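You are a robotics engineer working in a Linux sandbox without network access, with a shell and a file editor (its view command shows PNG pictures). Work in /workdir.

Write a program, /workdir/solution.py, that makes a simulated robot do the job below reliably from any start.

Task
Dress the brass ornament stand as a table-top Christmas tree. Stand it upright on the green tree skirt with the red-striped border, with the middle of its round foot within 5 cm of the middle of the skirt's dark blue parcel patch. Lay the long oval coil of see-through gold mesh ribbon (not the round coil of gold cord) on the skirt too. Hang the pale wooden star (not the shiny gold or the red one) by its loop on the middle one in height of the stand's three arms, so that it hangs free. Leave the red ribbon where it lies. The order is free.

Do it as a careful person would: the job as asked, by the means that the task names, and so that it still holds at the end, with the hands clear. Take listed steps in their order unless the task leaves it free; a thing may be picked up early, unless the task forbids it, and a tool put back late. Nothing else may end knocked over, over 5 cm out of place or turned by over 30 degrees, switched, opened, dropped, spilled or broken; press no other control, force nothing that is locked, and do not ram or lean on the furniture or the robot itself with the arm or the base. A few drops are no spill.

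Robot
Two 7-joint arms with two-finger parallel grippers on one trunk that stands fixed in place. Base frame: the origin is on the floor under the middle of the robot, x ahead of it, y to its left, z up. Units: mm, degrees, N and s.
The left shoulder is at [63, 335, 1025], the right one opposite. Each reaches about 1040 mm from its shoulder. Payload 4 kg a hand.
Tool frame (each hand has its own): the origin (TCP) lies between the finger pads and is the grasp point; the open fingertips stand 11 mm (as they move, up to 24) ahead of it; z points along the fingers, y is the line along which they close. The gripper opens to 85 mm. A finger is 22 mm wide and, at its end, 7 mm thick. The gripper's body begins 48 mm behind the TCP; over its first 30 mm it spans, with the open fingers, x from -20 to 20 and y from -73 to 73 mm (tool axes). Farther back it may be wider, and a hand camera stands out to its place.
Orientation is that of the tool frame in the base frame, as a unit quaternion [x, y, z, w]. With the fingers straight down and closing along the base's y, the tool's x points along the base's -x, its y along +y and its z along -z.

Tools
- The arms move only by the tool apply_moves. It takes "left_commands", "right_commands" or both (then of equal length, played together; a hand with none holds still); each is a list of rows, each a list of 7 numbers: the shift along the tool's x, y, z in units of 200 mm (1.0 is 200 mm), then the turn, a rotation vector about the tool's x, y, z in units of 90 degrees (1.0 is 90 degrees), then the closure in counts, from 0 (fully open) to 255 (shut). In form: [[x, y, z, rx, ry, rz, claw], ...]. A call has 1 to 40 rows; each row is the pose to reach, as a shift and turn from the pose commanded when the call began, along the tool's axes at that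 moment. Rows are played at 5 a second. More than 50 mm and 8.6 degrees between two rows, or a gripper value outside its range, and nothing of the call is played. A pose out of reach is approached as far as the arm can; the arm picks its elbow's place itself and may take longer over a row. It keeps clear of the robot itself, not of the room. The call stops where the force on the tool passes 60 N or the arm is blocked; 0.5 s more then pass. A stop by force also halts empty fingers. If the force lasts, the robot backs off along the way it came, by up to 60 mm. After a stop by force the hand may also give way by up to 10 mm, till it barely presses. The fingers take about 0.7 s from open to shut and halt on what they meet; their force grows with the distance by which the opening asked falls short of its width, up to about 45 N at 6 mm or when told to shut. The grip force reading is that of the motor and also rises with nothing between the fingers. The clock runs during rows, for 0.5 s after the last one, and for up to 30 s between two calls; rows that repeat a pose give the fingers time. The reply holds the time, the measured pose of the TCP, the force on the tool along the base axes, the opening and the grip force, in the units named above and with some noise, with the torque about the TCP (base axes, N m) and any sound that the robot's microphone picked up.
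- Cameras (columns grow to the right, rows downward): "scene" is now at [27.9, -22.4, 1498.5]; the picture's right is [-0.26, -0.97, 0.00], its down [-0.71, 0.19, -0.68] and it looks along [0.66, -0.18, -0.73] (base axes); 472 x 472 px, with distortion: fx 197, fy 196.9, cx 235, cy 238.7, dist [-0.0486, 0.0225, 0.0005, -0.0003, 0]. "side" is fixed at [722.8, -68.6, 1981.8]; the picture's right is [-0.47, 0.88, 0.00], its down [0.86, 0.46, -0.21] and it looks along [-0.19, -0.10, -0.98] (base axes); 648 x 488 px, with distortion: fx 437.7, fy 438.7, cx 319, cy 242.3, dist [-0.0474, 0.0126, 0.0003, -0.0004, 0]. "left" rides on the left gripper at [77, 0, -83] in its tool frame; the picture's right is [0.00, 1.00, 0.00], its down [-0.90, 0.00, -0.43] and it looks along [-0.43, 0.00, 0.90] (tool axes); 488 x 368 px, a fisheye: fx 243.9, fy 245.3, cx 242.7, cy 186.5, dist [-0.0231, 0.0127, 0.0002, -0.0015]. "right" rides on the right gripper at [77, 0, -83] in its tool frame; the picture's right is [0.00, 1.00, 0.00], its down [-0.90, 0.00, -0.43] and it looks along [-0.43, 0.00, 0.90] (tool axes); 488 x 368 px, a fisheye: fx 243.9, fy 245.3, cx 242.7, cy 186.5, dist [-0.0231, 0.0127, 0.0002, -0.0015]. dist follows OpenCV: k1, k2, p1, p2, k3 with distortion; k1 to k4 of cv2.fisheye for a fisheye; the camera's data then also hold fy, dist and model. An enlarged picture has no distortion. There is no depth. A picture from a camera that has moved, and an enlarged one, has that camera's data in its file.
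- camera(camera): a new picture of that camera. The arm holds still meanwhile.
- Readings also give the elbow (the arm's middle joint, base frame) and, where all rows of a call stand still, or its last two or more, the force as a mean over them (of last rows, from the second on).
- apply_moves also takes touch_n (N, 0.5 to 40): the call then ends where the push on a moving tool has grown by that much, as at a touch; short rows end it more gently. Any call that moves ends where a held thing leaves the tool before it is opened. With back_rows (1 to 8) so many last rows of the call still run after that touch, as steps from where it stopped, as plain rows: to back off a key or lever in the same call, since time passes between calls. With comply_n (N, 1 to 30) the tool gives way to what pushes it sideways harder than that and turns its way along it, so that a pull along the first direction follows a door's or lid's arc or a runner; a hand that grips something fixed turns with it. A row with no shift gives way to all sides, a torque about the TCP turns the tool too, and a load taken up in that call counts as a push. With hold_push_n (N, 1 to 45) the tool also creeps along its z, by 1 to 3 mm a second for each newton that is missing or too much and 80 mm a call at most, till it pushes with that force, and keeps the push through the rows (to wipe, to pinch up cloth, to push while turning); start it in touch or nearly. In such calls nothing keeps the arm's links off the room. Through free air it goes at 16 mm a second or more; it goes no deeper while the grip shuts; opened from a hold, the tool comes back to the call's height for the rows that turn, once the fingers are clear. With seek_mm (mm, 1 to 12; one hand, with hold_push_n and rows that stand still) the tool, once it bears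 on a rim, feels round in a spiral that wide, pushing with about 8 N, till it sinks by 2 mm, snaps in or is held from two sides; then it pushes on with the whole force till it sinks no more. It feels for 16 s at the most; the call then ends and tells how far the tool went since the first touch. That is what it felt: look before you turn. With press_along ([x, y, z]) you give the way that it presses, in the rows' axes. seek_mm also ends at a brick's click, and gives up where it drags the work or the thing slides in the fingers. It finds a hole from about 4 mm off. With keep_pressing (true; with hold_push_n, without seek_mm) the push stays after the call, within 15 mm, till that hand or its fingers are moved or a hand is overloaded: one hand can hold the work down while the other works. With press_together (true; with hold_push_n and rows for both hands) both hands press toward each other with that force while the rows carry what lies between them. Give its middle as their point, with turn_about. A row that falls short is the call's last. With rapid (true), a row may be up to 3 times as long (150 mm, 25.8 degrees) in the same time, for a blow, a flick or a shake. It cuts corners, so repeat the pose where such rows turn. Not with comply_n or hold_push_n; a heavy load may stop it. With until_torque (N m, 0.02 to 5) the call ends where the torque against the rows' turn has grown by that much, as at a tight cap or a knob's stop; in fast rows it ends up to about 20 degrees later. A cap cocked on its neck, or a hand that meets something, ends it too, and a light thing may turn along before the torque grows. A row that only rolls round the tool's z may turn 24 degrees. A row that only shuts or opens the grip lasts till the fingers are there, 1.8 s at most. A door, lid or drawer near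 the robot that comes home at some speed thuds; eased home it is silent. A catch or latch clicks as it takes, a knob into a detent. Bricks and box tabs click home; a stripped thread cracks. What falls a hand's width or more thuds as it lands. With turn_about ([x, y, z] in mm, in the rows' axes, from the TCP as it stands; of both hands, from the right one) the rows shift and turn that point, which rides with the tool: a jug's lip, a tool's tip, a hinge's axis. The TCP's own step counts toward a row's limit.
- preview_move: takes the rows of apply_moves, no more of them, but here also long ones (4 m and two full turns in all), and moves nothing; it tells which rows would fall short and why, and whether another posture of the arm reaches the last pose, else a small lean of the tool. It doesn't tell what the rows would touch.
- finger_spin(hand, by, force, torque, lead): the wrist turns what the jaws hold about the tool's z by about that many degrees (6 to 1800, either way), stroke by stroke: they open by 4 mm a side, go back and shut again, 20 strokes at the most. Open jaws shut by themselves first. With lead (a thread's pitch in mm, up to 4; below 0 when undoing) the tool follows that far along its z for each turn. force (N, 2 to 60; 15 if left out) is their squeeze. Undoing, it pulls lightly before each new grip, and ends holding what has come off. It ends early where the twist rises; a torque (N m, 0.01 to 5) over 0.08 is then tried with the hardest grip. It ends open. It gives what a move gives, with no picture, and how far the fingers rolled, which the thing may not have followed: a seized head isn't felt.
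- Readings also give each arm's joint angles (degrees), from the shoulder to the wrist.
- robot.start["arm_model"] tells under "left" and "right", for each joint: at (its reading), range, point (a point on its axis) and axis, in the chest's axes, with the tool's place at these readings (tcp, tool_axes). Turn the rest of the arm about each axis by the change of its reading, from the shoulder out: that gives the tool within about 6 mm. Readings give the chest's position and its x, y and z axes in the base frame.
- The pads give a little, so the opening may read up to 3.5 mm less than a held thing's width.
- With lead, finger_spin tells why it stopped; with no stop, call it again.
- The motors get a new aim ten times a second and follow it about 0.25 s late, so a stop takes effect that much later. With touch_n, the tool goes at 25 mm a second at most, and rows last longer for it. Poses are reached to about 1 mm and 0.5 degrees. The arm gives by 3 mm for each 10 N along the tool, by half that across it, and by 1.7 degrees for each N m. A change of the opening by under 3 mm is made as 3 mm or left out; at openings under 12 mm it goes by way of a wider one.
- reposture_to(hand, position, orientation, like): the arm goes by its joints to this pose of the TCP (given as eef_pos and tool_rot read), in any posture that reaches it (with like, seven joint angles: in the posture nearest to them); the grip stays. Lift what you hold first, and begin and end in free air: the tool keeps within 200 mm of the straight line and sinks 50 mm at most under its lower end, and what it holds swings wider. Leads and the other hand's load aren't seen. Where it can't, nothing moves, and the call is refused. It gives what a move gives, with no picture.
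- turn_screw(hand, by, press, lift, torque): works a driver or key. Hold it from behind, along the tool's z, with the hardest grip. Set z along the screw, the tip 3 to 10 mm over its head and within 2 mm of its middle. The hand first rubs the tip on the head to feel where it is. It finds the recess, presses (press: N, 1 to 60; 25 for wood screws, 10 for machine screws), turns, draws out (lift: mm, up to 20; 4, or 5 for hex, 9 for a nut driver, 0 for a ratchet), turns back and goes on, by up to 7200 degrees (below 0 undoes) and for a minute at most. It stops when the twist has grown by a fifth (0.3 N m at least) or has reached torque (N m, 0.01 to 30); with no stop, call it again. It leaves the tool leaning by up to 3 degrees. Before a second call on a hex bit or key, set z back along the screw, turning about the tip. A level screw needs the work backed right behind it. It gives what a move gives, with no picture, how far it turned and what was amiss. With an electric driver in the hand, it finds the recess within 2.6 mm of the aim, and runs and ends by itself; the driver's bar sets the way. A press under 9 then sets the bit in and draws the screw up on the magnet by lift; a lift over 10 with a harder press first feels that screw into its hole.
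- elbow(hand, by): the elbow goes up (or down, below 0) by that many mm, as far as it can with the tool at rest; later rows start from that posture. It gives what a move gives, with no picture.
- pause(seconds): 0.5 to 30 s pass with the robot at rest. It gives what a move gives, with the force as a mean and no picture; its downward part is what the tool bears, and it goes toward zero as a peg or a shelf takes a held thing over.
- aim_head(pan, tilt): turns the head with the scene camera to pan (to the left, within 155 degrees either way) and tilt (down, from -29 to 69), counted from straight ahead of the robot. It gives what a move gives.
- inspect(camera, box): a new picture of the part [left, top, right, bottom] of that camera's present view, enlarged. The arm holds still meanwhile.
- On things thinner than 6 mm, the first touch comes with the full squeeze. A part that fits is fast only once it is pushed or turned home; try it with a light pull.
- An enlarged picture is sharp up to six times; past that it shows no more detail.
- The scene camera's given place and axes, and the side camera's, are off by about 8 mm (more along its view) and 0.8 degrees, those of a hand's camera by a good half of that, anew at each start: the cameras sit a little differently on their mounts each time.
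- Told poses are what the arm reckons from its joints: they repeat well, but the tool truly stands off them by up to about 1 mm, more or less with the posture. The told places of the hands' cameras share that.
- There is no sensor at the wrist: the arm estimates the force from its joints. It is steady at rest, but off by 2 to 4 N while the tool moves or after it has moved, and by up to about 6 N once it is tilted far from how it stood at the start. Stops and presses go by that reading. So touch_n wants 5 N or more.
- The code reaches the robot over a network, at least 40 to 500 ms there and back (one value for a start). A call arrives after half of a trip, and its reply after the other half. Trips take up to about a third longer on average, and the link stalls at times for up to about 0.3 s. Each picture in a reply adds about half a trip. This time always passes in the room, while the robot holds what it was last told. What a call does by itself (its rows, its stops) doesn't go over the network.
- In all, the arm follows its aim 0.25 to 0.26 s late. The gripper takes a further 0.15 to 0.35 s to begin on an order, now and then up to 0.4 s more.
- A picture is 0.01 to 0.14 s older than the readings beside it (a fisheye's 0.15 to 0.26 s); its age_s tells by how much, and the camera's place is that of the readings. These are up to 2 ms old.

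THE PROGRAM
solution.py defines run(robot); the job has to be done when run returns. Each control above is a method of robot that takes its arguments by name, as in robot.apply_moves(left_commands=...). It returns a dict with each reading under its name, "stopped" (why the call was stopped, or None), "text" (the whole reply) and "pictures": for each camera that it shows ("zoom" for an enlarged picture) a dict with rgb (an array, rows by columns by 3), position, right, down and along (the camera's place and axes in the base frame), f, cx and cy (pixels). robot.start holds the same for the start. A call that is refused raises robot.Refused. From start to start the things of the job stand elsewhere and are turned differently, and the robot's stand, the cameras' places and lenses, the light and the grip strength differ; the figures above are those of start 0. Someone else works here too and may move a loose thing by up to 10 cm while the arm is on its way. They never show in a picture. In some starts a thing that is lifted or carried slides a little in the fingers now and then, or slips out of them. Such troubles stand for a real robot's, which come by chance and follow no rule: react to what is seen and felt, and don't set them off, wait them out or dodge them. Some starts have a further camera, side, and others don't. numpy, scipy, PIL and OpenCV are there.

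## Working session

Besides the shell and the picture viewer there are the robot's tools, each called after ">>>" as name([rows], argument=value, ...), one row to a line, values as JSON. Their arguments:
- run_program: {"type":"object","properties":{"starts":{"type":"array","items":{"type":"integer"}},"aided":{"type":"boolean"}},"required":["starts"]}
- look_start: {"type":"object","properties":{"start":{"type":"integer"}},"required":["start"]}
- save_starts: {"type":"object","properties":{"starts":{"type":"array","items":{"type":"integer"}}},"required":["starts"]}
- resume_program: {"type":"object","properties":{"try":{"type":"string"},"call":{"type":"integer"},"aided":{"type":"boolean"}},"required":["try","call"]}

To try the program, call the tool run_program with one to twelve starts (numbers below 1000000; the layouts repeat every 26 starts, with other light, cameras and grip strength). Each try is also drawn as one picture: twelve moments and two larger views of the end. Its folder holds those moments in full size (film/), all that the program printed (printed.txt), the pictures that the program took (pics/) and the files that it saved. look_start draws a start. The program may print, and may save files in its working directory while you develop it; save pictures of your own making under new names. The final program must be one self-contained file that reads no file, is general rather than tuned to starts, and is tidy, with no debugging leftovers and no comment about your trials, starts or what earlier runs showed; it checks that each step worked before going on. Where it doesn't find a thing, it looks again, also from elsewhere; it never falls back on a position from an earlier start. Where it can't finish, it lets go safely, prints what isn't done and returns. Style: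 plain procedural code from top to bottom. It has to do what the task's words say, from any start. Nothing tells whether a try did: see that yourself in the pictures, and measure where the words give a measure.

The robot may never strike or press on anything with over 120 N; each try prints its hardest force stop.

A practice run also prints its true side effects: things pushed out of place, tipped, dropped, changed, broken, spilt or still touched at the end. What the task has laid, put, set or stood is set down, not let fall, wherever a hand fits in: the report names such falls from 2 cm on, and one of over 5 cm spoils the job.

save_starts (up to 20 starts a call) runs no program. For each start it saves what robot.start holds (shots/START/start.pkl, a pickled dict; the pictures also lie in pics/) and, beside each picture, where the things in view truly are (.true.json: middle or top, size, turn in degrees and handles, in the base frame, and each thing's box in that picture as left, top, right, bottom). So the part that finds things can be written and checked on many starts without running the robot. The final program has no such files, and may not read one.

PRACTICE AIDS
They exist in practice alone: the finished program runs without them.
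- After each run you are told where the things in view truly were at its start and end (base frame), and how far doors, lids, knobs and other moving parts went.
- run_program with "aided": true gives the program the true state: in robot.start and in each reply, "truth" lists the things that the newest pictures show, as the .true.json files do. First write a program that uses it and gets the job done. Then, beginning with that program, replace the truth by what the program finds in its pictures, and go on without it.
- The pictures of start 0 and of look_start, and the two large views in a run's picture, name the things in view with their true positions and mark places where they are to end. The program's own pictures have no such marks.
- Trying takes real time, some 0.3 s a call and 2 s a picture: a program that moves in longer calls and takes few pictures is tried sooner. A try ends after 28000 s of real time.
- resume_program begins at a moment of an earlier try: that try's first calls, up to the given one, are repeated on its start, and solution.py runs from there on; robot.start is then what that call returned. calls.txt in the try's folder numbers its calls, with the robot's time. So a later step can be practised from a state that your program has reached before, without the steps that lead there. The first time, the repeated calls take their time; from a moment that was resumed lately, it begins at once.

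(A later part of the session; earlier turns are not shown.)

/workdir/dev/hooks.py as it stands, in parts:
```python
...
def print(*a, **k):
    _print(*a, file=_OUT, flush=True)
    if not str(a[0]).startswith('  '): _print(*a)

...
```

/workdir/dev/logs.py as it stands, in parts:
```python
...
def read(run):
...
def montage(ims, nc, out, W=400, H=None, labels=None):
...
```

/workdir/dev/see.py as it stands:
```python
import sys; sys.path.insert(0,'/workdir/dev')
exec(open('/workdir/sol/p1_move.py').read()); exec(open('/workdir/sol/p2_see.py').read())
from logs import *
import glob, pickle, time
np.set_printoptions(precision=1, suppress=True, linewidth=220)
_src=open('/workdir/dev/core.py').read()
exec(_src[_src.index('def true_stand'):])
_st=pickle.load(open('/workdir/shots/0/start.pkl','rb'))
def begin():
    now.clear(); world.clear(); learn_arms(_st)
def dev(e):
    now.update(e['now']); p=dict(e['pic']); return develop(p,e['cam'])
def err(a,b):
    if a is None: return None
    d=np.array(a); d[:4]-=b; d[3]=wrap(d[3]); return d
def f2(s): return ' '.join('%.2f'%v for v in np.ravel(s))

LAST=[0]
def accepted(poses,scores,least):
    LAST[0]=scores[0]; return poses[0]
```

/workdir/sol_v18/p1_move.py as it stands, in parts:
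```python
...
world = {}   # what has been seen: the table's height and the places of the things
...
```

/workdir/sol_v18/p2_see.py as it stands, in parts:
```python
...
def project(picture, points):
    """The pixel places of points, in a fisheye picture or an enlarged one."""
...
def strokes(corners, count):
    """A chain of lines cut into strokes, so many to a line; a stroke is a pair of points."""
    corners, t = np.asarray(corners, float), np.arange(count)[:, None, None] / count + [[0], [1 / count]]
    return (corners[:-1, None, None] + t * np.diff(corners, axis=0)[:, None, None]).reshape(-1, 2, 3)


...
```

```bash
cd /workdir && sed -n 860,1264p solution.py
```

```text
    return centre - rot @ loop, rot


def hang_postures(stands):
    """Postures from which the star can be hung on these stands: which stand, and with what ease."""
    q, index = postures("right", *hang_pose(stands, HANG_START))
    route = [(hang_pose(stands[index], r)[0], stands[index, 3] + 180) for r in (HANG_START, HANG_REACH, HANG_START + 30)]
    return q, index, rehearse("right", q, route, HANG_DIP, -HELD_TURN)


def coil_gap(places):
    """The room between the coil and the stand's foot, were the foot at these places."""
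    if world["coil"] is None:
        return np.full(np.shape(places)[:-1], 999.0)
    return coil_distance(world["coil"], places) - FOOT_RADIUS


def stand_spot():
    """Where the foot is to go: just beyond the patch's middle, to leave room for the coil, and clear of the coil."""
    spots = world["patch"] + np.vstack([r * heading(np.arange(0.0, 360, 15)) for r in range(0, 25, 3)])
    best = world["patch"] + 15 * unit(world["patch"] * [1, 1, 0])
    return spots[np.argmax(np.minimum(coil_gap(spots), 15) - 0.5 * np.linalg.norm(spots - best, axis=1))]


def stand_is_placed():
    stand = world["stand"]
    return stand is not None and np.linalg.norm(stand[:2] - world["patch"][:2]) < 32 and np.linalg.norm(stand[4:]) < 3.5


def stand_is_turned():
    return np.abs(wrap(world["stand"][3] - ARM_BEARINGS)).min() < 3 and hang_postures(world["stand"][None])[2].max(initial=0) > 12


def stand_route(foot, spot, takes, leaves):
    """The tool's places and bearings, for rows of bearings."""
    grip = POLE_GRIP * UP + 0 * heading(takes)
    return [(foot + grip - 150 * aim(takes, 10.0)[..., 2], takes), (foot + grip, takes), (foot + grip + POLE_LIFT * UP, takes),
            (np.r_[spot[:2], foot[2] + POLE_LIFT] + grip, leaves), (spot + grip, leaves),
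            (spot + grip - 150 * aim(leaves, 10.0)[..., 2], leaves)]


def plan_stand(spot, failed):
    """Choose the bearings along which the hand takes and leaves the stand, and the arm's first posture."""
    stand = world["stand"]
    _, index, ease = hang_postures(with_bearings(spot[None], ARM_BEARINGS))
    ease = np.array([ease[index == k].max(initial=0) for k in range(len(ARM_BEARINGS))])
    wanted = ARM_BEARINGS[ease >= min(25, ease.max())].mean()
    takes = bearing_of(stand[:3] - shoulder("right")) + np.arange(-70.0, 71, 10)
    takes = takes[np.abs(wrap(takes + 180 - stand[3] - STAND_ARMS[0][0])) > 55]   # not under the lowest arm
    q, index = postures("right", stand_route(stand[:3], spot, takes, takes)[0][0], aim(takes, POLE_DIP), each=10)
    leaves = bearing_of(spot - shoulder("right")) + np.arange(-60.0, 61, 10)
    free = clearance("right", q) > 8 if len(q) else np.zeros(0, bool)
    if not free.any():
        return None
    q, takes, leaves = np.repeat(q[free], 13, axis=0), np.repeat(takes[index[free]], 13), np.tile(leaves, free.sum())
    leaves += (wanted - stand[3] - leaves + takes + 5) % 10 - 5
    ease = rehearse("right", q, stand_route(stand[:3], spot, takes, leaves), POLE_DIP, load=STAND_MASS)
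    miss, repeats = np.abs(wrap(stand[3] + leaves - takes - wanted)), sum(np.abs(wrap(takes - take)) < 15 for take in failed)
    merit = (np.minimum(ease, 22) - 0.35 * miss - 20 * (miss > 11) - 100 * (ease < 6) - 15 * repeats
             - 0.02 * np.abs(leaves - takes) - 0.02 * np.abs(q - joints("right")).sum(1))
    best = np.argmax(merit)
    return (takes[best], leaves[best], q[best]) if ease[best] >= 6 else None


def holds_pole():
    return 9 < now["right_opening"] < 20


def take_pole(robot, bearing):
    """Close in on the pole in two steps, looking before each, and grip it."""
    for back, allowed, speed, touch in ((70, 30, 80, None), (0, 15, 35, 8)):
        if note("stand", find_post(snap(robot, "right"), world["stand"])) > allowed:
            return False
        lean = axes_of(widened([world["stand"]], 6)[0] * [0, 0, 0, 0, 1, 1])
        place = world["stand"][:3] + lean @ (POLE_GRIP * UP - back * aim(bearing, 10.0)[:, 2])
        if not move(robot, "right", place, lean @ aim(bearing, POLE_DIP), speed, touch):
            return False
    set_grip(robot, "right", SHUT)
    return holds_pole()


def sight_sag(robot, turn, default):
    """How much lower than at a fresh grip the held stand hangs, to the left hand's camera."""
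    expected = np.r_[tool_pose("right")[0] - POLE_GRIP * UP, tool_bearing("right") + turn]
    found = find_held_stand(snap(robot, "left", expected[:3] + 150 * UP, 240), expected)
    return default if found is None else expected[2] - found[2]


def guide_stand(robot, lift, over, turn):
    """Lift the stand and carry it in short legs. Where the pole has slid, rise by as much before going on; gives the slide."""
    start, end = np.r_[lift], np.r_[over]
    legs = int(max(np.linalg.norm(end[:3] - start[:3]) / 35, abs(end[3] - start[3]) / 25)) + 1
    zero, slide = sight_sag(robot, turn, 0.0), 0.0
    for stop in np.linspace(start, end, legs + 1):
        for _ in range(2 * TRIES):
            if not (move(robot, "right", stop[:3] + slide * UP, aim(stop[3], POLE_DIP), speed=70) and holds_pole()):
                return slide
            last, slide = slide, max(sight_sag(robot, turn, zero + slide) - zero, 0)
            if slide < last + 6:
                break
    return slide


def carry_stand(robot, failed):
    """Take the stand by its pole, stand it on the patch and draw back. A bearing that did not serve is added to failed."""
    spot = stand_spot()
    plan = plan_stand(spot, failed)
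    if plan is None:
        return
    take, leave, posture = plan
    failed.append(take)
    if not travel(robot, "right", posture):
        return
    if take_pole(robot, take):
        turn = world["stand"][3] - take
        slide = guide_stand(robot, *stand_route(world["stand"][:3], spot, take, leave)[2:4], turn)
        if tool_pose("right")[0][2] > spot[2] + POLE_GRIP + POLE_LIFT / 2:
            failed.pop()
        shift_by(robot, "right", -(POLE_LIFT + 25) * UP, speed=15, touch=7)   # a pole that has slipped may still hang in the hand
        world["stand"] = np.r_[tool_pose("right")[0][:2], spot[2], tool_bearing("right") + turn]
        set_grip(robot, "right", OPEN)
        if slide > 15:
            move(robot, "right", world["stand"][:3] + POLE_GRIP * UP, speed=40, touch=7)
    set_grip(robot, "right", OPEN)
    back = 150 - np.linalg.norm((world["stand"][:3] - tool_pose("right")[0])[:2])
    shift_by(robot, "right", -max(back, 1) * aim(tool_bearing("right"), 10.0)[:, 2], speed=90)


def place_stand(robot, dressed=False):
    failed = []
    for attempt in range(TRIES + 1):
        if not locate(robot, "right", "stand"):
            return False
        if stand_is_placed() and (dressed or stand_is_turned()) or attempt == TRIES:
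            return stand_is_placed()
        carry_stand(robot, failed)


# ---------------------------------------------------------------- the star

# The ways to take the star between a point and the opposite side, as the hand's turn and dip; the first suits hanging.
GRASPS = [(turn, dip) for dip in (90.0, 65.0, 45.0) for turn in (HELD_TURN, -18.0, 54.0, -54.0, 126.0, -126.0, 162.0, -162.0)]


def grasp_pose(star, grasp, back):
    """The tool pose so far back from where the open fingertips reach the star's underside."""
    (turn, dip), axes = grasp, axes_of(star)
    rot = aim(turn, dip)
    middle = (STAR_POINT - STAR_POINT * np.cos(np.pi / 5)) / 2 * np.cos(np.radians(5 * turn - 90)) * heading(turn - 90)
    return star[:3] + axes @ (middle + (11 * rot[2, 0] - FINGERTIP * rot[2, 2]) * UP - back * rot[:, 2]), axes @ rot


def choose_grasp(failed):
    """The grasp with room for the hand that has failed least, the plainest first."""
    q, index = postures("right", *zip(*(grasp_pose(world["star"], grasp, 30) for grasp in GRASPS)), each=12)
    if not len(q):
        return GRASPS[0]
    failures = np.array([sum(1 + (other == grasp) for other in failed if (other[0] - grasp[0]) % 180 == 0) for grasp in GRASPS])
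    room = np.minimum(clearance("right", q), 4) + np.minimum(slack("right", q), 15)
    return GRASPS[index[np.argmax(room - 0.3 * index - 3 * (index > 0) - 6 * failures[index])]]


def pick_star(robot, failed):
    """Take the lying star and lift it; gives the grasp if it is held. Grasps that do not take are added to failed."""
    grasp = choose_grasp(failed)
    if not go_to(robot, "right", *grasp_pose(world["star"], grasp, 120)):
        failed.append(grasp)
        return None
    ready = all(glance(robot, "right", "star") < allowed and move(robot, "right", *grasp_pose(world["star"], grasp, back), 80, touch)
                for back, allowed, touch in ((45, 40, None), (25, 12, 7)))
    failed.append(grasp)
    ground, rot = grasp_pose(world["star"], grasp, 0)
    if ready:
        move(robot, "right", ground + 15 * rot[:, 2], speed=12, touch=6)
    if ready and (ground - tool_pose("right")[0]) @ rot[:, 2] < 6:
        shift_by(robot, "right", -4.5 * rot[:, 2], speed=30)   # the fingertips come forward as they close
        set_grip(robot, "right", SHUT)
        if holds_star():
            failed.clear()
    else:
        grasp = None
    move(robot, "right", ground - 100 * rot[:, 2], speed=70)
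    return grasp if holds_star() else None


def put_star_down(robot, grasp, place):
    """Lay the held star flat at a free place on the table."""
    poses = [grasp_pose(np.r_[place + 80 * UP, bearing, 0, 0], grasp, 0) for bearing in range(0, 360, 30)]
    go_to(robot, "right", *map(np.array, zip(*poses)), carrying=True)
    height = tool_pose("right")[0][2]
    if holds_star():
        shift_by(robot, "right", (world["table"] - height) * UP, speed=25, touch=6)
    set_grip(robot, "right", OPEN)
    world["star"] = np.r_[tool_pose("right")[0][:2], world["table"], tool_bearing("right") - grasp[0], 0, 0]
    move(robot, "right", np.r_[tool_pose("right")[0][:2], height + 1], speed=80)


def sight_loop(robot, near):
    """Pictures through the held star's loop, and the loop's middle in the tool frame."""
    tcp, rot = tool_pose("right")
    pictures = snap(robot, "right", tcp + rot @ (HELD_LOOP + [-15, -5, 0]), 60)
    return pictures, find_held_loop(pictures, near) if holds_star() else None


def thread_loop(robot, wary):
    """From in front of the middle arm, pass the loop over it; gives the loop's height above the arm if it is on."""
    pictures, loop = sight_loop(robot, HELD_LOOP)
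    if loop is None or note("stand", find_arms(pictures, world["stand"])) == np.inf and wary:
        return None
    stand = world["stand"]
    for reach, touch in ((ARM_TIP[0] + 18, None), (HANG_REACH, 6)):
        glide(robot, "right", [hang_pose(stand, max(reach, ARM_TIP[0] + 14), loop), hang_pose(stand, reach, loop)], 40, touch)
        _, loop = sight_loop(robot, loop)
        if loop is None:
            return None
    tcp, rot = tool_pose("right")
    offset = tcp + rot @ loop - stand[:3] - MIDDLE_ARM * UP
    out, across = offset @ heading(stand[3]), offset @ heading(stand[3] + 90)
    return offset[2] if np.hypot(across, offset[2]) < LOOP_ROOM + 2 and out < ARM_LENGTH - 10 else None


def thread_star(robot, wary):
    """Bring the held star's loop onto the middle arm, lower it, let go and draw back; tells whether it was let go there."""
    q, _, ease = hang_postures(world["stand"][None])
    if not travel(robot, "right", q, np.where(ease > 5, comfort("right", q) + 0.5 * np.minimum(ease, 20), -np.inf), True):
        return False
    for _ in range(3):
        start, height = tool_pose("right")[0], thread_loop(robot, wary)
        out = heading(world["stand"][3])
        if height is not None:
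            shift_by(robot, "right", -max(height + LOOP_ROOM - 2, 0.5) * UP, speed=20)
            set_grip(robot, "right", OPEN)
            shift_by(robot, "right", (HANG_START + 30 - HANG_REACH) * out, speed=60)
            return True
        if not holds_star():
            break
        shift_by(robot, "right", ((start - tool_pose("right")[0]) @ out + 3) * out, speed=30, touch=7)
    return False


def star_hangs(robot):
    """Look for the star under the middle arm, from where the hand is and then from either side."""
    stand = world["stand"]
    middle = stand[:3] + (MIDDLE_ARM - LOOP_AT) * UP + HANG_REACH * heading(stand[3])
    for side in (0, 1, -1):
        if side:
            go_to(robot, "right", *viewpoints(middle, stand[3] + 180 + side * np.array([10, 25, 40]), (5, 20), 300))
        if find_hung_star(snap(robot, "right", middle, 110), stand) is not None:
            return True
    return False


def hang_star(robot):
    failed, home, wary = [], None, True
    for _ in range(3 * TRIES):
        if not locate(robot, "right", "star"):
            return star_hangs(robot)
        home = world["star"][:3] if home is None else home
        grasp = pick_star(robot, failed)
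        if grasp is None:
            set_grip(robot, "right", OPEN)
            continue
        let_go = grasp == GRASPS[0] and thread_star(robot, wary)
        place, expected = tool_pose("right")[0], world["stand"]
        if holds_star():
            put_star_down(robot, grasp, home)
            if grasp == GRASPS[0] and place_stand(robot):
                wary = apart(expected, world["stand"]) > 20
            continue
        if not let_go:
            set_grip(robot, "right", OPEN)
        out = np.linalg.norm(place[:2] - expected[:2])
        if out < HANG_START:
            shift_by(robot, "right", (HANG_START + 30 - out) * heading(expected[3]), speed=60)
        if out < HANG_START + 50 and star_hangs(robot):
            return True
        world["star"] = np.r_[place[:2], world["table"], 0, 0, 0]
    return False


# ---------------------------------------------------------------- the ribbon

# Places on the coil's walls that take in all its turns, from its middle; the first keeps its loose ends in best.
PINCHES = np.array([[100.0, -42, 40], [100, 46, 40], [40, -42, 40], [40, 46, 40], [-20, 46, 40]])


def coil_margin(coil):
    """How far the coil stays inside the skirt's outline."""
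    return depth_in("skirt", np.array(coil_axis(coil))).min() - COIL_OUTER


def tree_place():
    return world["stand"][:3] if stand_is_placed() else world["patch"]


def ribbon_is_laid():
    return coil_margin(world["coil"]) > -20 and coil_gap(tree_place()) > -20


def coil_bed(bearing):
    """Where a coil with this bearing lies best on the skirt, with the stand on its right."""
    beside = np.r_[tree_place()[:2], world["patch"][2]] + (FOOT_RADIUS + COIL_OUTER + 16) * heading(bearing + 90)
    return max((np.r_[beside + t * heading(bearing), bearing] for t in range(-150, 150, 5)), key=coil_margin)


def ribbon_route(coil, bed, pinch):
    """The tool's places and bearings round the stand. The lifted coil droops, so it is drawn upright as it comes down."""
    pivot, (take, leave) = tree_place(), (pose[:3] + turned(pinch, pose[3]) for pose in (coil, bed))
    first, last = turned(take + 160 * UP - pivot, -coil[3]), turned(leave + 130 * UP - pivot, -bed[3])
    swing = [(pivot + turned(offset, bearing), bearing)
             for offset, bearing in zip(np.linspace(first, last, 5), np.linspace(coil[3], bed[3], 5))]
    return [(take + 90 * UP, coil[3]), (take, coil[3]), *swing,
            (leave + turned([0, -0.7 * pinch[1], 80], bed[3]), bed[3]), (leave, bed[3]), (leave + 90 * UP, bed[3])]


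def plan_ribbon():
    """Choose a bed for the coil before the stand; gives the pinch, the tool's route, its dip and the arm's posture."""
    coil, beds = world["coil"], [coil_bed(bearing) for bearing in np.arange(105.0, 126, 5)]
    coil[3] += 180 * ((tree_place() - coil[:3]) @ heading(coil[3] + 90) > 0)   # so that the stand is on its right
    coil[3] = 115 + wrap(coil[3] - 115)
    for pinch in PINCHES:
        plans = []
        for dip in np.arange(55.0, 81, 5):
            routes = [ribbon_route(coil, bed, pinch) for bed in beds]
            q, _ = postures("left", routes[0][0][0], aim(coil[3], dip))
            for bed, route in zip(beds, routes):
                ease = rehearse("left", q, route, dip, near_stand=False)
                merit = np.minimum(ease, 25) - 0.03 * np.abs(q - joints("left")).sum(1) - 0.05 * np.abs(q[:, 2])
                merit += 0.7 * min(coil_margin(bed), 22) - 0.5 * abs(bed[3] - 115) - 0.2 * abs(dip - 70)
                plans += [(merit[k], pinch, route, dip, q[k]) for k in np.flatnonzero(ease > 6)]
        if plans:
            return max(plans, key=lambda plan: plan[0])[1:]
    return None


def holds_ribbon():
    return now["left_opening"] > 1


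def carry_ribbon(robot, wary):
    """Pinch the coil's wall and lay the coil on its bed; the hand ends open and above the table."""
    plan = plan_ribbon()
    if plan is None or not travel(robot, "left", plan[3]):
        return
    pinch, route, dip, _ = plan
    if wary and not coil_is_under(snap(robot, "left"), world["coil"], np.sign(pinch[1])):
        return
    _, take, lift, *swing, low, leave, away = [(p, aim(b, dip)) for p, b in route]
    if move(robot, "left", *take, speed=60, touch=12):
        set_grip(robot, "left", SHUT)
        for poses, speed in (([lift], 60), (swing, 110), ([low, leave], 55)):
            if not (holds_ribbon() and glide(robot, "left", poses, speed)):
                break
        place, bearing = tool_pose("left")[0], tool_bearing("left")
        if holds_ribbon() and place[2] > leave[0][2] + 8:
            move(robot, "left", np.r_[place[:2], leave[0][2]], speed=40, touch=8)
        world["coil"] = np.r_[(place - turned(pinch, bearing))[:2], world["patch"][2], bearing]
        set_grip(robot, "left", 80)
    move(robot, "left", np.r_[tool_pose("left")[0][:2], away[0][2]], speed=80)
    set_grip(robot, "left", OPEN)


def lay_ribbon(robot):
    for attempt in range(TRIES + 1):
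        expected = world["coil"]
        if not locate(robot, "left", "coil"):
            return False
        if ribbon_is_laid() or attempt == TRIES:
            return ribbon_is_laid()
        carry_ribbon(robot, wary=attempt == 0 or apart(expected, world["coil"]) > 30)


# ---------------------------------------------------------------- the job

def let_go(robot):
    """Lower whatever a hand still holds until it rests, and open the hand."""
    for hand in ("left", "right"):
        if now[hand + " grip"] != OPEN:
            move(robot, hand, np.r_[tool_pose(hand)[0][:2], world["table"] + 20], speed=25, touch=7)
            set_grip(robot, hand, OPEN)


def run(robot):
    now.clear()
    world.clear()
    keep(robot.start)
    learn_arms(robot.start)
    now["left grip"] = now["right grip"] = OPEN
    stood = hung = laid = False
    try:
        if survey(robot):
            park(robot, "left")
            for last in (False, True):   # the second round checks that all still holds, and mends what does not
                stood = place_stand(robot, hung)
                hung = stood and (hung and star_hangs(robot) or hang_star(robot))
                park(robot, "right")
                laid = (hung or last) and lay_ribbon(robot)
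                park(robot, "left")
    except robot.Refused as refusal:
        print("The robot refused a call:", refusal)
        let_go(robot)
    for done, step in ((stood, "the stand is not on the patch"), (laid, "the mesh ribbon is not on the skirt"),
                       (hung, "the wooden star does not hang on the middle arm")):
        if not done:
            print("Not done:", step)
```

```bash
cd /workdir && ls dev | tr '\n' ' ' && echo && ls runs | tail -8 && ls runs/049* | head -40 && d=$(ls -d runs/049*| head -1) && ls $d/pics | head -60 | tr '\n' ' ' && sed -n 1,60p $d/calls.txt | cut -c1-160
```

```text
base.py both.sh build.sh c1.py c2.py c3.py cat.py core.py drop.py drop2.py ends.py ends2.py events.py ex1.py ex2.py ex3.py ex4.py ex5.py exp1.py exp2.py f1.py f2.py f3.py final_v17.py final_v18.py foot.py hooks.py hooks2.py hov.py kin.py kin2.py logs.py mont.py moved.py p3_old.py rep.py rise.py s1.py see.py sl2.py sl3.py slides.py slips.py stack.py steps.py stub_see.py summ.py t1.py t2.py t3.py t4.py t5.py t6.py v1.py v10.py v11.py v12.py v13.py v14.py v15.py v16.py v17.py v18.py v19.py v2.py v3.py v4.py v5.py v6.py v7.py v8.py v9.py vis.py w1.py w2.py w3.py x1.py x10.py x2.py x3.py x4.py x5.py x6.py x7.py x8.py x9.py 
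046_start188
046_start189
046_start190
046_start191
046_start192
047_start156
048_start156
049_start156
calls.txt
film
film.png
printed.txt
solution.py
1 1.8 s apply_moves
2 3.7 s apply_moves
3 7.5 s reposture_to
4 10.5 s reposture_to
5 13.1 s reposture_to
6 15.6 s reposture_to
7 15.7 s camera
8 20.2 s reposture_to
9 22.9 s reposture_to
10 25.6 s reposture_to
11 25.8 s camera
12 29.5 s reposture_to
13 31.4 s reposture_to
14 31.5 s camera
15 35.1 s reposture_to
16 37.2 s reposture_to
17 37.3 s camera
18 59.7 s reposture_to
19 62.2 s reposture_to
20 64.8 s reposture_to
21 67.3 s reposture_to
22 69.5 s reposture_to
23 72.7 s reposture_to
24 72.8 s camera
25 73.1 s inspect
26 77.3 s reposture_to
27 80.1 s reposture_to
28 82.8 s reposture_to
29 85.5 s reposture_to
30 88.0 s reposture_to
31 88.2 s camera
32 90.6 s apply_moves
33 90.8 s camera
34 95.2 s apply_moves
35 97.4 s apply_moves
36 97.5 s camera
37 97.8 s inspect
38 99.7 s apply_moves
39 99.8 s camera
40 100.1 s inspect
41 101.7 s apply_moves
42 101.8 s camera
43 102.2 s inspect
44 103.8 s apply_moves
45 103.9 s camera
46 104.2 s inspect
47 105.9 s apply_moves
48 106.0 s camera
49 106.3 s inspect
50 108.1 s apply_moves
51 108.2 s camera
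52 108.5 s inspect
53 109.8 s apply_moves
54 109.9 s camera
55 110.2 s inspect
56 111.9 s apply_moves
57 112.0 s camera
58 112.3 s inspect
59 113.9 s apply_moves
60 114.0 s camerals: cannot access 'runs/049_start156/pics': No such file or directory
```

```bash
cd /workdir && cat dev/hooks.py | head -120; echo ------; cat dev/hooks2.py | head -80; nproc; free -g | head -2
```

```text
# ======================= development hooks =======================
import traceback as _tb, pickle as _pickle, time as _time
np.set_printoptions(precision=1, suppress=True, linewidth=200)
_LOG = []
_OUT = open('trace.txt', 'w'); _print = print
def print(*a, **k):
    _print(*a, file=_OUT, flush=True)
    if not str(a[0]).startswith('  '): _print(*a)

_TRUE = {}
class _Spy:
    def __init__(self, robot):
        self._r = robot; self.Refused = robot.Refused; self.start = robot.start; self.n = 0
        self._truth(robot.start)
    def _truth(self, r):
        for t in r.get('truth', []) or []:
            old = _TRUE.get(t['name'])
            if old and 'centre' in t and t['name'] in ('brass ornament stand', 'wooden star ornament', 'gold wired mesh ribbon', 'tree skirt') and np.linalg.norm(np.array(old['centre']) - t['centre']) > 3:
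                print('      ## TRUE', self.n, t['name'], old['centre'], '->', t['centre'], t.get('yaw'), t.get('tilt'))
            _TRUE[t['name']] = t
    def __getattr__(self, name):
        f = getattr(self._r, name)
        def call(**kw):
            try:
                r = f(**kw)
            except self._r.Refused as e:
                print('   REFUSED', name, e); raise
            self.n += 1
            self._truth(r)
            hand = kw.get('hand') or ('left' if 'left_commands' in kw else 'right' if 'right_commands' in kw else None)
            if hand and name != 'preview_move':
                extra = [l for l in r['text'].split('\n') if l.split(':')[0] not in r and 'allow a turn' not in l]
                print('   #%d t%.0f %s %s p%s q%s F%s o%.1f/%.0f %s %s' % (self.n, r['t'], name[:6], hand[0], np.round(r[hand + '_eef_pos']).astype(int).tolist(), np.round(r[hand + '_joint angles']).astype(int).tolist(), r[hand + '_contact_force'], r[hand + '_opening'], r[hand + '_grip_force'], r['stopped'] or '', ' | '.join(extra)[:200]))
            if r.get('pictures'):
                pic = dict(list(r['pictures'].values())[0])
                pic['rgb'] = cv2.imencode('.png', pic['rgb'])[1]
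                _LOG.append(dict(n=self.n, tag=[f.name for f in _tb.extract_stack()[3:-1] if f.name not in ('run','_run_code','_run_module_code','run_path','<module>')], kw=kw, pic=pic, truth={k: v for k, v in _TRUE.items()}, seen=[t['name'] for t in r.get('truth', []) or []],
                                 now={k: v for k, v in now.items() if k.startswith(('left_', 'right_'))}, world={k: (np.copy(v) if v is not None else None) for k, v in world.items()}))
            return r
        return call
_run = run
def run(robot):
    t0 = _time.process_time()
    try:
        _run(_Spy(robot))
    finally:
        _pickle.dump(_LOG, open('log.pkl', 'wb'))
        print('cpu %.0f s' % (_time.process_time() - t0))
------

# ---- wrap finders and steps for the trace
def _true(name):
    try:
        if name == 'stand':
            st = _TRUE['brass ornament stand']
            return np.array([*(np.array(st['centre']) + 17.5 * heading(st['yaw']))[:2], st['foot_top_z'][0], wrap(st['yaw'] + 115)])
        if name == 'star':
            t = _TRUE['wooden star ornament']; b = wrap(t['yaw'] + 90)
            return np.r_[np.array(t['centre']) * [1, 1, 0] + t['foot_top_z'][0] * UP - 23 * heading(b), b]
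        t = _TRUE['gold wired mesh ribbon']; c = np.array(t['corners'])[:, :2]
        v = np.linalg.svd(c - c.mean(0))[2][0]
        return np.r_[t['centre'][:2], t['foot_top_z'][0], bearing_of(v * np.sign(v[0]))]
    except KeyError:
        return None
_accepted = accepted
def accepted(poses, scores, least):
    f = _tb.extract_stack()[-2].name
    name = {'find_coil': 'coil', 'find_star': 'star', 'find_post': 'stand', 'find_stand': 'stand', 'find_arms': 'stand', 'find_held_stand': 'stand'}.get(f)
    t = _true(name) if name else None
    e = ''
    if t is not None:
        e = poses[0][:4] - t; e[3] = wrap(e[3])
    print('    @', f, poses[0], '%.2f' % scores[0], 'ok' if scores[0] >= least else 'REJECTED', 'err', e)
    return _accepted(poses, scores, least)
def _wrap_step(name):
    f = globals()[name]
    def g(*a, **k):
        print('  >', name, *[x for x in a[1:] if isinstance(x, (str, bool, tuple, list))], k or '')
        r = f(*a, **k)
        print('  <', name, r, 't%.0f' % now['t'])
        return r
    globals()[name] = g
for _n in ('survey', 'locate', 'carry_ribbon', 'lay_ribbon', 'carry_stand', 'place_stand', 'pick_star', 'put_star_down', 'thread_loop', 'thread_star', 'star_hangs', 'hang_star'):
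    _wrap_step(_n)
_scores_of = scores_of
def scores_of(pictures, evidence, poses, blur=0.0):
    s = _scores_of(pictures, evidence, poses, blur)
    if _tb.extract_stack()[-2].name == 'coil_is_under': print('    @ coil check %.2f' % s[0])
    return s
_survey = survey
def survey(robot):
    r = _survey(robot)
    if r: print('  table %.1f patch' % world['table'], world['patch'], 'true', np.array(_TRUE['tree skirt']['centre'][:2]) + [-34, 84] if 'tree skirt' in _TRUE else '')
    return r

_sight_sag = sight_sag
def sight_sag(robot, turn, default):
    s = _sight_sag(robot, turn, default); t = _true('stand')
    print('    @@ sag %.1f true %s' % (s, '' if t is None else '%.1f' % (tool_pose('right')[0][2] - POLE_GRIP - t[2])))
    return s
2
               total        used        free      shared  buff/cache   available
Mem:               3           0           3           0           0           3
```

```bash
cd /workdir && ls runs/*/log.pkl | wc -l && ls runs/*/log.pkl | tail -45 | tr '\n' ' ' && echo && cat dev/logs.py && cat dev/moved.py | head -40 && cat dev/x10.py | head -60 && ls runs/046_start188 runs/046_start188/pics | head -30; df -h /workdir | tail -1
```

```text
108
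runs/030_start118/log.pkl runs/030_start119/log.pkl runs/030_start120/log.pkl runs/030_start121/log.pkl runs/030_start123/log.pkl runs/030_start124/log.pkl runs/030_start125/log.pkl runs/030_start126/log.pkl runs/030_start128/log.pkl runs/030_start129/log.pkl runs/032_start119/log.pkl runs/032_start121/log.pkl runs/033_start130/log.pkl runs/033_start131/log.pkl runs/033_start132/log.pkl runs/033_start133/log.pkl runs/033_start134/log.pkl runs/033_start135/log.pkl runs/033_start136/log.pkl runs/033_start137/log.pkl runs/033_start138/log.pkl runs/033_start139/log.pkl runs/033_start140/log.pkl runs/033_start141/log.pkl runs/034_start123/log.pkl runs/034_start133/log.pkl runs/034_start135/log.pkl runs/034_start136/log.pkl runs/034_start137/log.pkl runs/034_start141/log.pkl runs/035_start135/log.pkl runs/035_start137/log.pkl runs/035_start141/log.pkl runs/036_start116/log.pkl runs/036_start118/log.pkl runs/036_start120/log.pkl runs/036_start124/log.pkl runs/036_start126/log.pkl runs/037_start116/log.pkl runs/037_start118/log.pkl runs/037_start123/log.pkl runs/037_start124/log.pkl runs/037_start126/log.pkl runs/037_start128/log.pkl runs/042_start160/log.pkl 
import pickle, glob, cv2, numpy as np
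from scipy.spatial.transform import Rotation
def read(run):
    L = pickle.load(open(run + '/log.pkl', 'rb'))
    for e in L:
        p = e['pic']
        p['rgb'] = cv2.imdecode(p['rgb'], cv2.IMREAD_COLOR)
        cam = e['kw'].get('camera')
        e['cam'] = cam; e['zoom'] = 'box' in e['kw']
        if cam in ('left', 'right'):
            n = e['now']
            p['hand'] = (np.array(n[cam + '_eef_pos'], float), Rotation.from_quat(n[cam + '_tool_rot']).as_matrix(), n[cam + '_opening'])
        else: p['hand'] = None
    return L
from PIL import Image
def montage(ims, nc, out, W=400, H=None, labels=None):
    H = H or W * 3 // 4
    nr = (len(ims) + nc - 1) // nc
    M = np.zeros((nr * H, nc * W, 3), np.uint8)
    for k, im in enumerate(ims):
        if im.ndim == 2: im = np.stack([im] * 3, -1)
        im = np.ascontiguousarray(np.clip(im, 0, 255).astype(np.uint8))
        s = min(W / im.shape[1], H / im.shape[0])
        im = cv2.resize(im, (int(im.shape[1] * s), int(im.shape[0] * s)), interpolation=cv2.INTER_AREA if s < 1 else cv2.INTER_LINEAR)
        if labels: cv2.putText(im, str(labels[k]), (5, 15), 0, 0.5, (0, 255, 255), 1)
        M[k // nc * H:k // nc * H + im.shape[0], k % nc * W:k % nc * W + im.shape[1]] = im
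    Image.fromarray(M).save('view/' + out + '.png')

# ---- practice only: falsify a belief once, as if the thing had been moved
_locate2 = locate
_DONE = set()
def locate(robot, hand, name):
    r = _locate2(robot, hand, name)
    if r and name not in _DONE:
        _DONE.add(name)
        rng = np.random.default_rng(int(abs(robot.start['left_joint angles'][0]) * 10) + len(name) + ord(name[0]))
        d = rng.uniform(50, 100) * heading(rng.uniform(0, 360)); world[name] = world[name].copy(); world[name][:3] += d; world[name][3] += rng.uniform(-15, 15)
        print('  !! belief', name, d)
    return r
exec(open('/workdir/dev/see.py').read()); exec(open('/workdir/sol/p3_job.py').read())
T={130:(577,89,726,66),131:(562,11,726,-35),132:(612,18,776,-35),133:(508,111,676,66),134:(614,61,776,15),135:(569,91,726,65),136:(613,106,776,65),137:(566,110,726,65),138:(576,86,726,65),139:(506,14,676,-35),141:(608,22,776,-35)}
ims=[]
for s,t in T.items():
    L=read('runs/033_start%d'%s); begin(); k=max(i for i,e in enumerate(L) if 'carry_ribbon' in e['tag'])
    e=L[k+1]; world.update(e['world']); bed=world['coil'].copy(); sk=np.array(t[2:])
    P=dev(e); c=find_coil([P],bed)
    true=np.r_[t[:2],bed[2],bed[3]]; d=turned(true[:3]-bed[:3],-bed[3])
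    print(s,'bed',bed[:2]-sk,'b %.0f'%bed[3],'margins plan',depth_in('skirt',np.array(coil_axis(bed)))-59,'true',depth_in('skirt',np.array(coil_axis(true)))-59,'off along/left',d[:2],'seen b %.0f'%(c[3]%180),'skirt ymax %.0f'%(world['skirt'][:,1].max()-sk[1]))
    # rectified view at skirt level
    xs=np.arange(250,-330,-1.); ys=np.arange(330,-330,-1.)
    G=np.stack(np.meshgrid(xs,ys,indexing='ij'),-1)+sk; G=np.concatenate([G,np.full(G.shape[:2]+(1,),float(world['patch'][2]))],-1)
    ims.append(cv2.remap(P['rgb'],np.float32(project(P,G)),None,cv2.INTER_CUBIC))
montage(ims[:6],3,'hov',W=530)
runs/046_start188:
calls.txt
film
film.png
pics
printed.txt
solution.py

runs/046_start188/pics:
000_left.json
000_left.png
000_right.json
000_right.png
000_scene.json
000_scene.png
000_side.json
000_side.png
009_right.json
009_right.png
014_left.json
014_left.png
018_left.json
018_left.png
022_right.json
022_right.png
032_right.json
032_right.png
033_zoom.json
033_zoom.png
041_right.json
/dev/vda        252G  8.5G   73G  11% /
```

```bash
cd /workdir && cat dev/see.py && cat > dev/k1.py <<'EOF'
exec(open('/workdir/dev/see.py').read()); exec(open('/workdir/sol/p3_job.py').read())
L=read('runs/033_start133')
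for e in L: print(e['n'], e['cam'], e['zoom'], e['tag'][-3:])
EOF
python3 dev/k1.py | head -90
```

```text
import sys; sys.path.insert(0,'/workdir/dev')
exec(open('/workdir/sol/p1_move.py').read()); exec(open('/workdir/sol/p2_see.py').read())
from logs import *
import glob, pickle, time
np.set_printoptions(precision=1, suppress=True, linewidth=220)
_src=open('/workdir/dev/core.py').read()
exec(_src[_src.index('def true_stand'):])
_st=pickle.load(open('/workdir/shots/0/start.pkl','rb'))
def begin():
    now.clear(); world.clear(); learn_arms(_st)
def dev(e):
    now.update(e['now']); p=dict(e['pic']); return develop(p,e['cam'])
def err(a,b):
    if a is None: return None
    d=np.array(a); d[:4]-=b; d[3]=wrap(d[3]); return d
def f2(s): return ' '.join('%.2f'%v for v in np.ravel(s))

LAST=[0]
def accepted(poses,scores,least):
    LAST[0]=scores[0]; return poses[0]
6 right False ['survey', 'survey_from', 'snap']
10 left False ['survey', 'survey_from', 'snap']
13 left False ['survey', 'survey_from', 'snap']
16 right False ['survey', 'survey_from', 'snap']
22 right False ['locate', 'glance', 'snap']
23 right True ['locate', 'glance', 'snap']
27 right False ['carry_stand', 'take_pole', 'snap']
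29 right False ['carry_stand', 'take_pole', 'snap']
32 left False ['sight_sag', 'sight_sag', 'snap']
33 left True ['sight_sag', 'sight_sag', 'snap']
35 left False ['sight_sag', 'sight_sag', 'snap']
36 left True ['sight_sag', 'sight_sag', 'snap']
38 left False ['sight_sag', 'sight_sag', 'snap']
39 left True ['sight_sag', 'sight_sag', 'snap']
41 left False ['sight_sag', 'sight_sag', 'snap']
42 left True ['sight_sag', 'sight_sag', 'snap']
44 left False ['sight_sag', 'sight_sag', 'snap']
45 left True ['sight_sag', 'sight_sag', 'snap']
47 left False ['sight_sag', 'sight_sag', 'snap']
48 left True ['sight_sag', 'sight_sag', 'snap']
50 left False ['sight_sag', 'sight_sag', 'snap']
51 left True ['sight_sag', 'sight_sag', 'snap']
53 left False ['sight_sag', 'sight_sag', 'snap']
54 left True ['sight_sag', 'sight_sag', 'snap']
56 left False ['sight_sag', 'sight_sag', 'snap']
57 left True ['sight_sag', 'sight_sag', 'snap']
59 left False ['sight_sag', 'sight_sag', 'snap']
60 left True ['sight_sag', 'sight_sag', 'snap']
62 left False ['sight_sag', 'sight_sag', 'snap']
63 left True ['sight_sag', 'sight_sag', 'snap']
65 left False ['sight_sag', 'sight_sag', 'snap']
66 left True ['sight_sag', 'sight_sag', 'snap']
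68 left False ['sight_sag', 'sight_sag', 'snap']
69 left True ['sight_sag', 'sight_sag', 'snap']
71 left False ['sight_sag', 'sight_sag', 'snap']
72 left True ['sight_sag', 'sight_sag', 'snap']
74 left False ['sight_sag', 'sight_sag', 'snap']
75 left True ['sight_sag', 'sight_sag', 'snap']
77 left False ['sight_sag', 'sight_sag', 'snap']
78 left True ['sight_sag', 'sight_sag', 'snap']
80 left False ['sight_sag', 'sight_sag', 'snap']
81 left True ['sight_sag', 'sight_sag', 'snap']
88 right False ['locate', 'glance', 'snap']
89 right True ['locate', 'glance', 'snap']
91 right False ['locate', 'glance', 'snap']
92 right True ['locate', 'glance', 'snap']
96 right False ['<genexpr>', 'glance', 'snap']
97 right True ['<genexpr>', 'glance', 'snap']
99 right False ['<genexpr>', 'glance', 'snap']
110 right False ['thread_loop', 'sight_loop', 'snap']
111 right True ['thread_loop', 'sight_loop', 'snap']
113 right False ['thread_loop', 'sight_loop', 'snap']
114 right True ['thread_loop', 'sight_loop', 'snap']
116 right False ['thread_loop', 'sight_loop', 'snap']
117 right True ['thread_loop', 'sight_loop', 'snap']
121 right False ['g', 'star_hangs', 'snap']
122 right True ['g', 'star_hangs', 'snap']
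129 left False ['locate', 'glance', 'snap']
132 left False ['g', 'carry_ribbon', 'snap']
143 left False ['locate', 'glance', 'snap']
151 right False ['locate', 'glance', 'snap']
152 right True ['locate', 'glance', 'snap']
153 right False ['g', 'star_hangs', 'snap']
154 right True ['g', 'star_hangs', 'snap']
162 left False ['locate', 'glance', 'snap']
```

```bash
cd /workdir && cat > dev/k2.py <<'EOF'
exec(open('/workdir/dev/see.py').read()); exec(open('/workdir/sol/p3_job.py').read())
ims=[]
for s in (130,133,136):
    L=read('runs/033_start%d'%s); begin()
    a=[e for e in L if 'sight_sag' in e['tag'] and not e['zoom']]
    b=[e for e in L if 'place_stand' in ''.join(e['tag']) or e['cam']=='right' and e['tag'][-3:]==['locate','glance','snap']]
    b=[e for e in L if e['cam']=='right' and e['tag'][-3:]==['locate','glance','snap'] and not e['zoom']]
    for e in (a[0],a[-1],b[-1]):
        world.update(e['world']); P=dev(e)
        im=P['rgb'].copy()
        c=np.c_[world['skirt'],np.full(len(world['skirt']),world['patch'][2])]
        pts=project(P,strokes(np.r_[c,c[:1]],4)[:,0])
        im2=im.copy(); im2[P['skirt']>0.5]=(im2[P['skirt']>0.5]*0.5+[0,100,100]).astype(np.uint8)
        cv2.polylines(im2,[np.int32(pts)],True,(255,255,0),1)
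        ims.append(im2)
montage(ims,3,'k2',W=488)
EOF
python3 dev/k2.py
```

```text
(no output)
```

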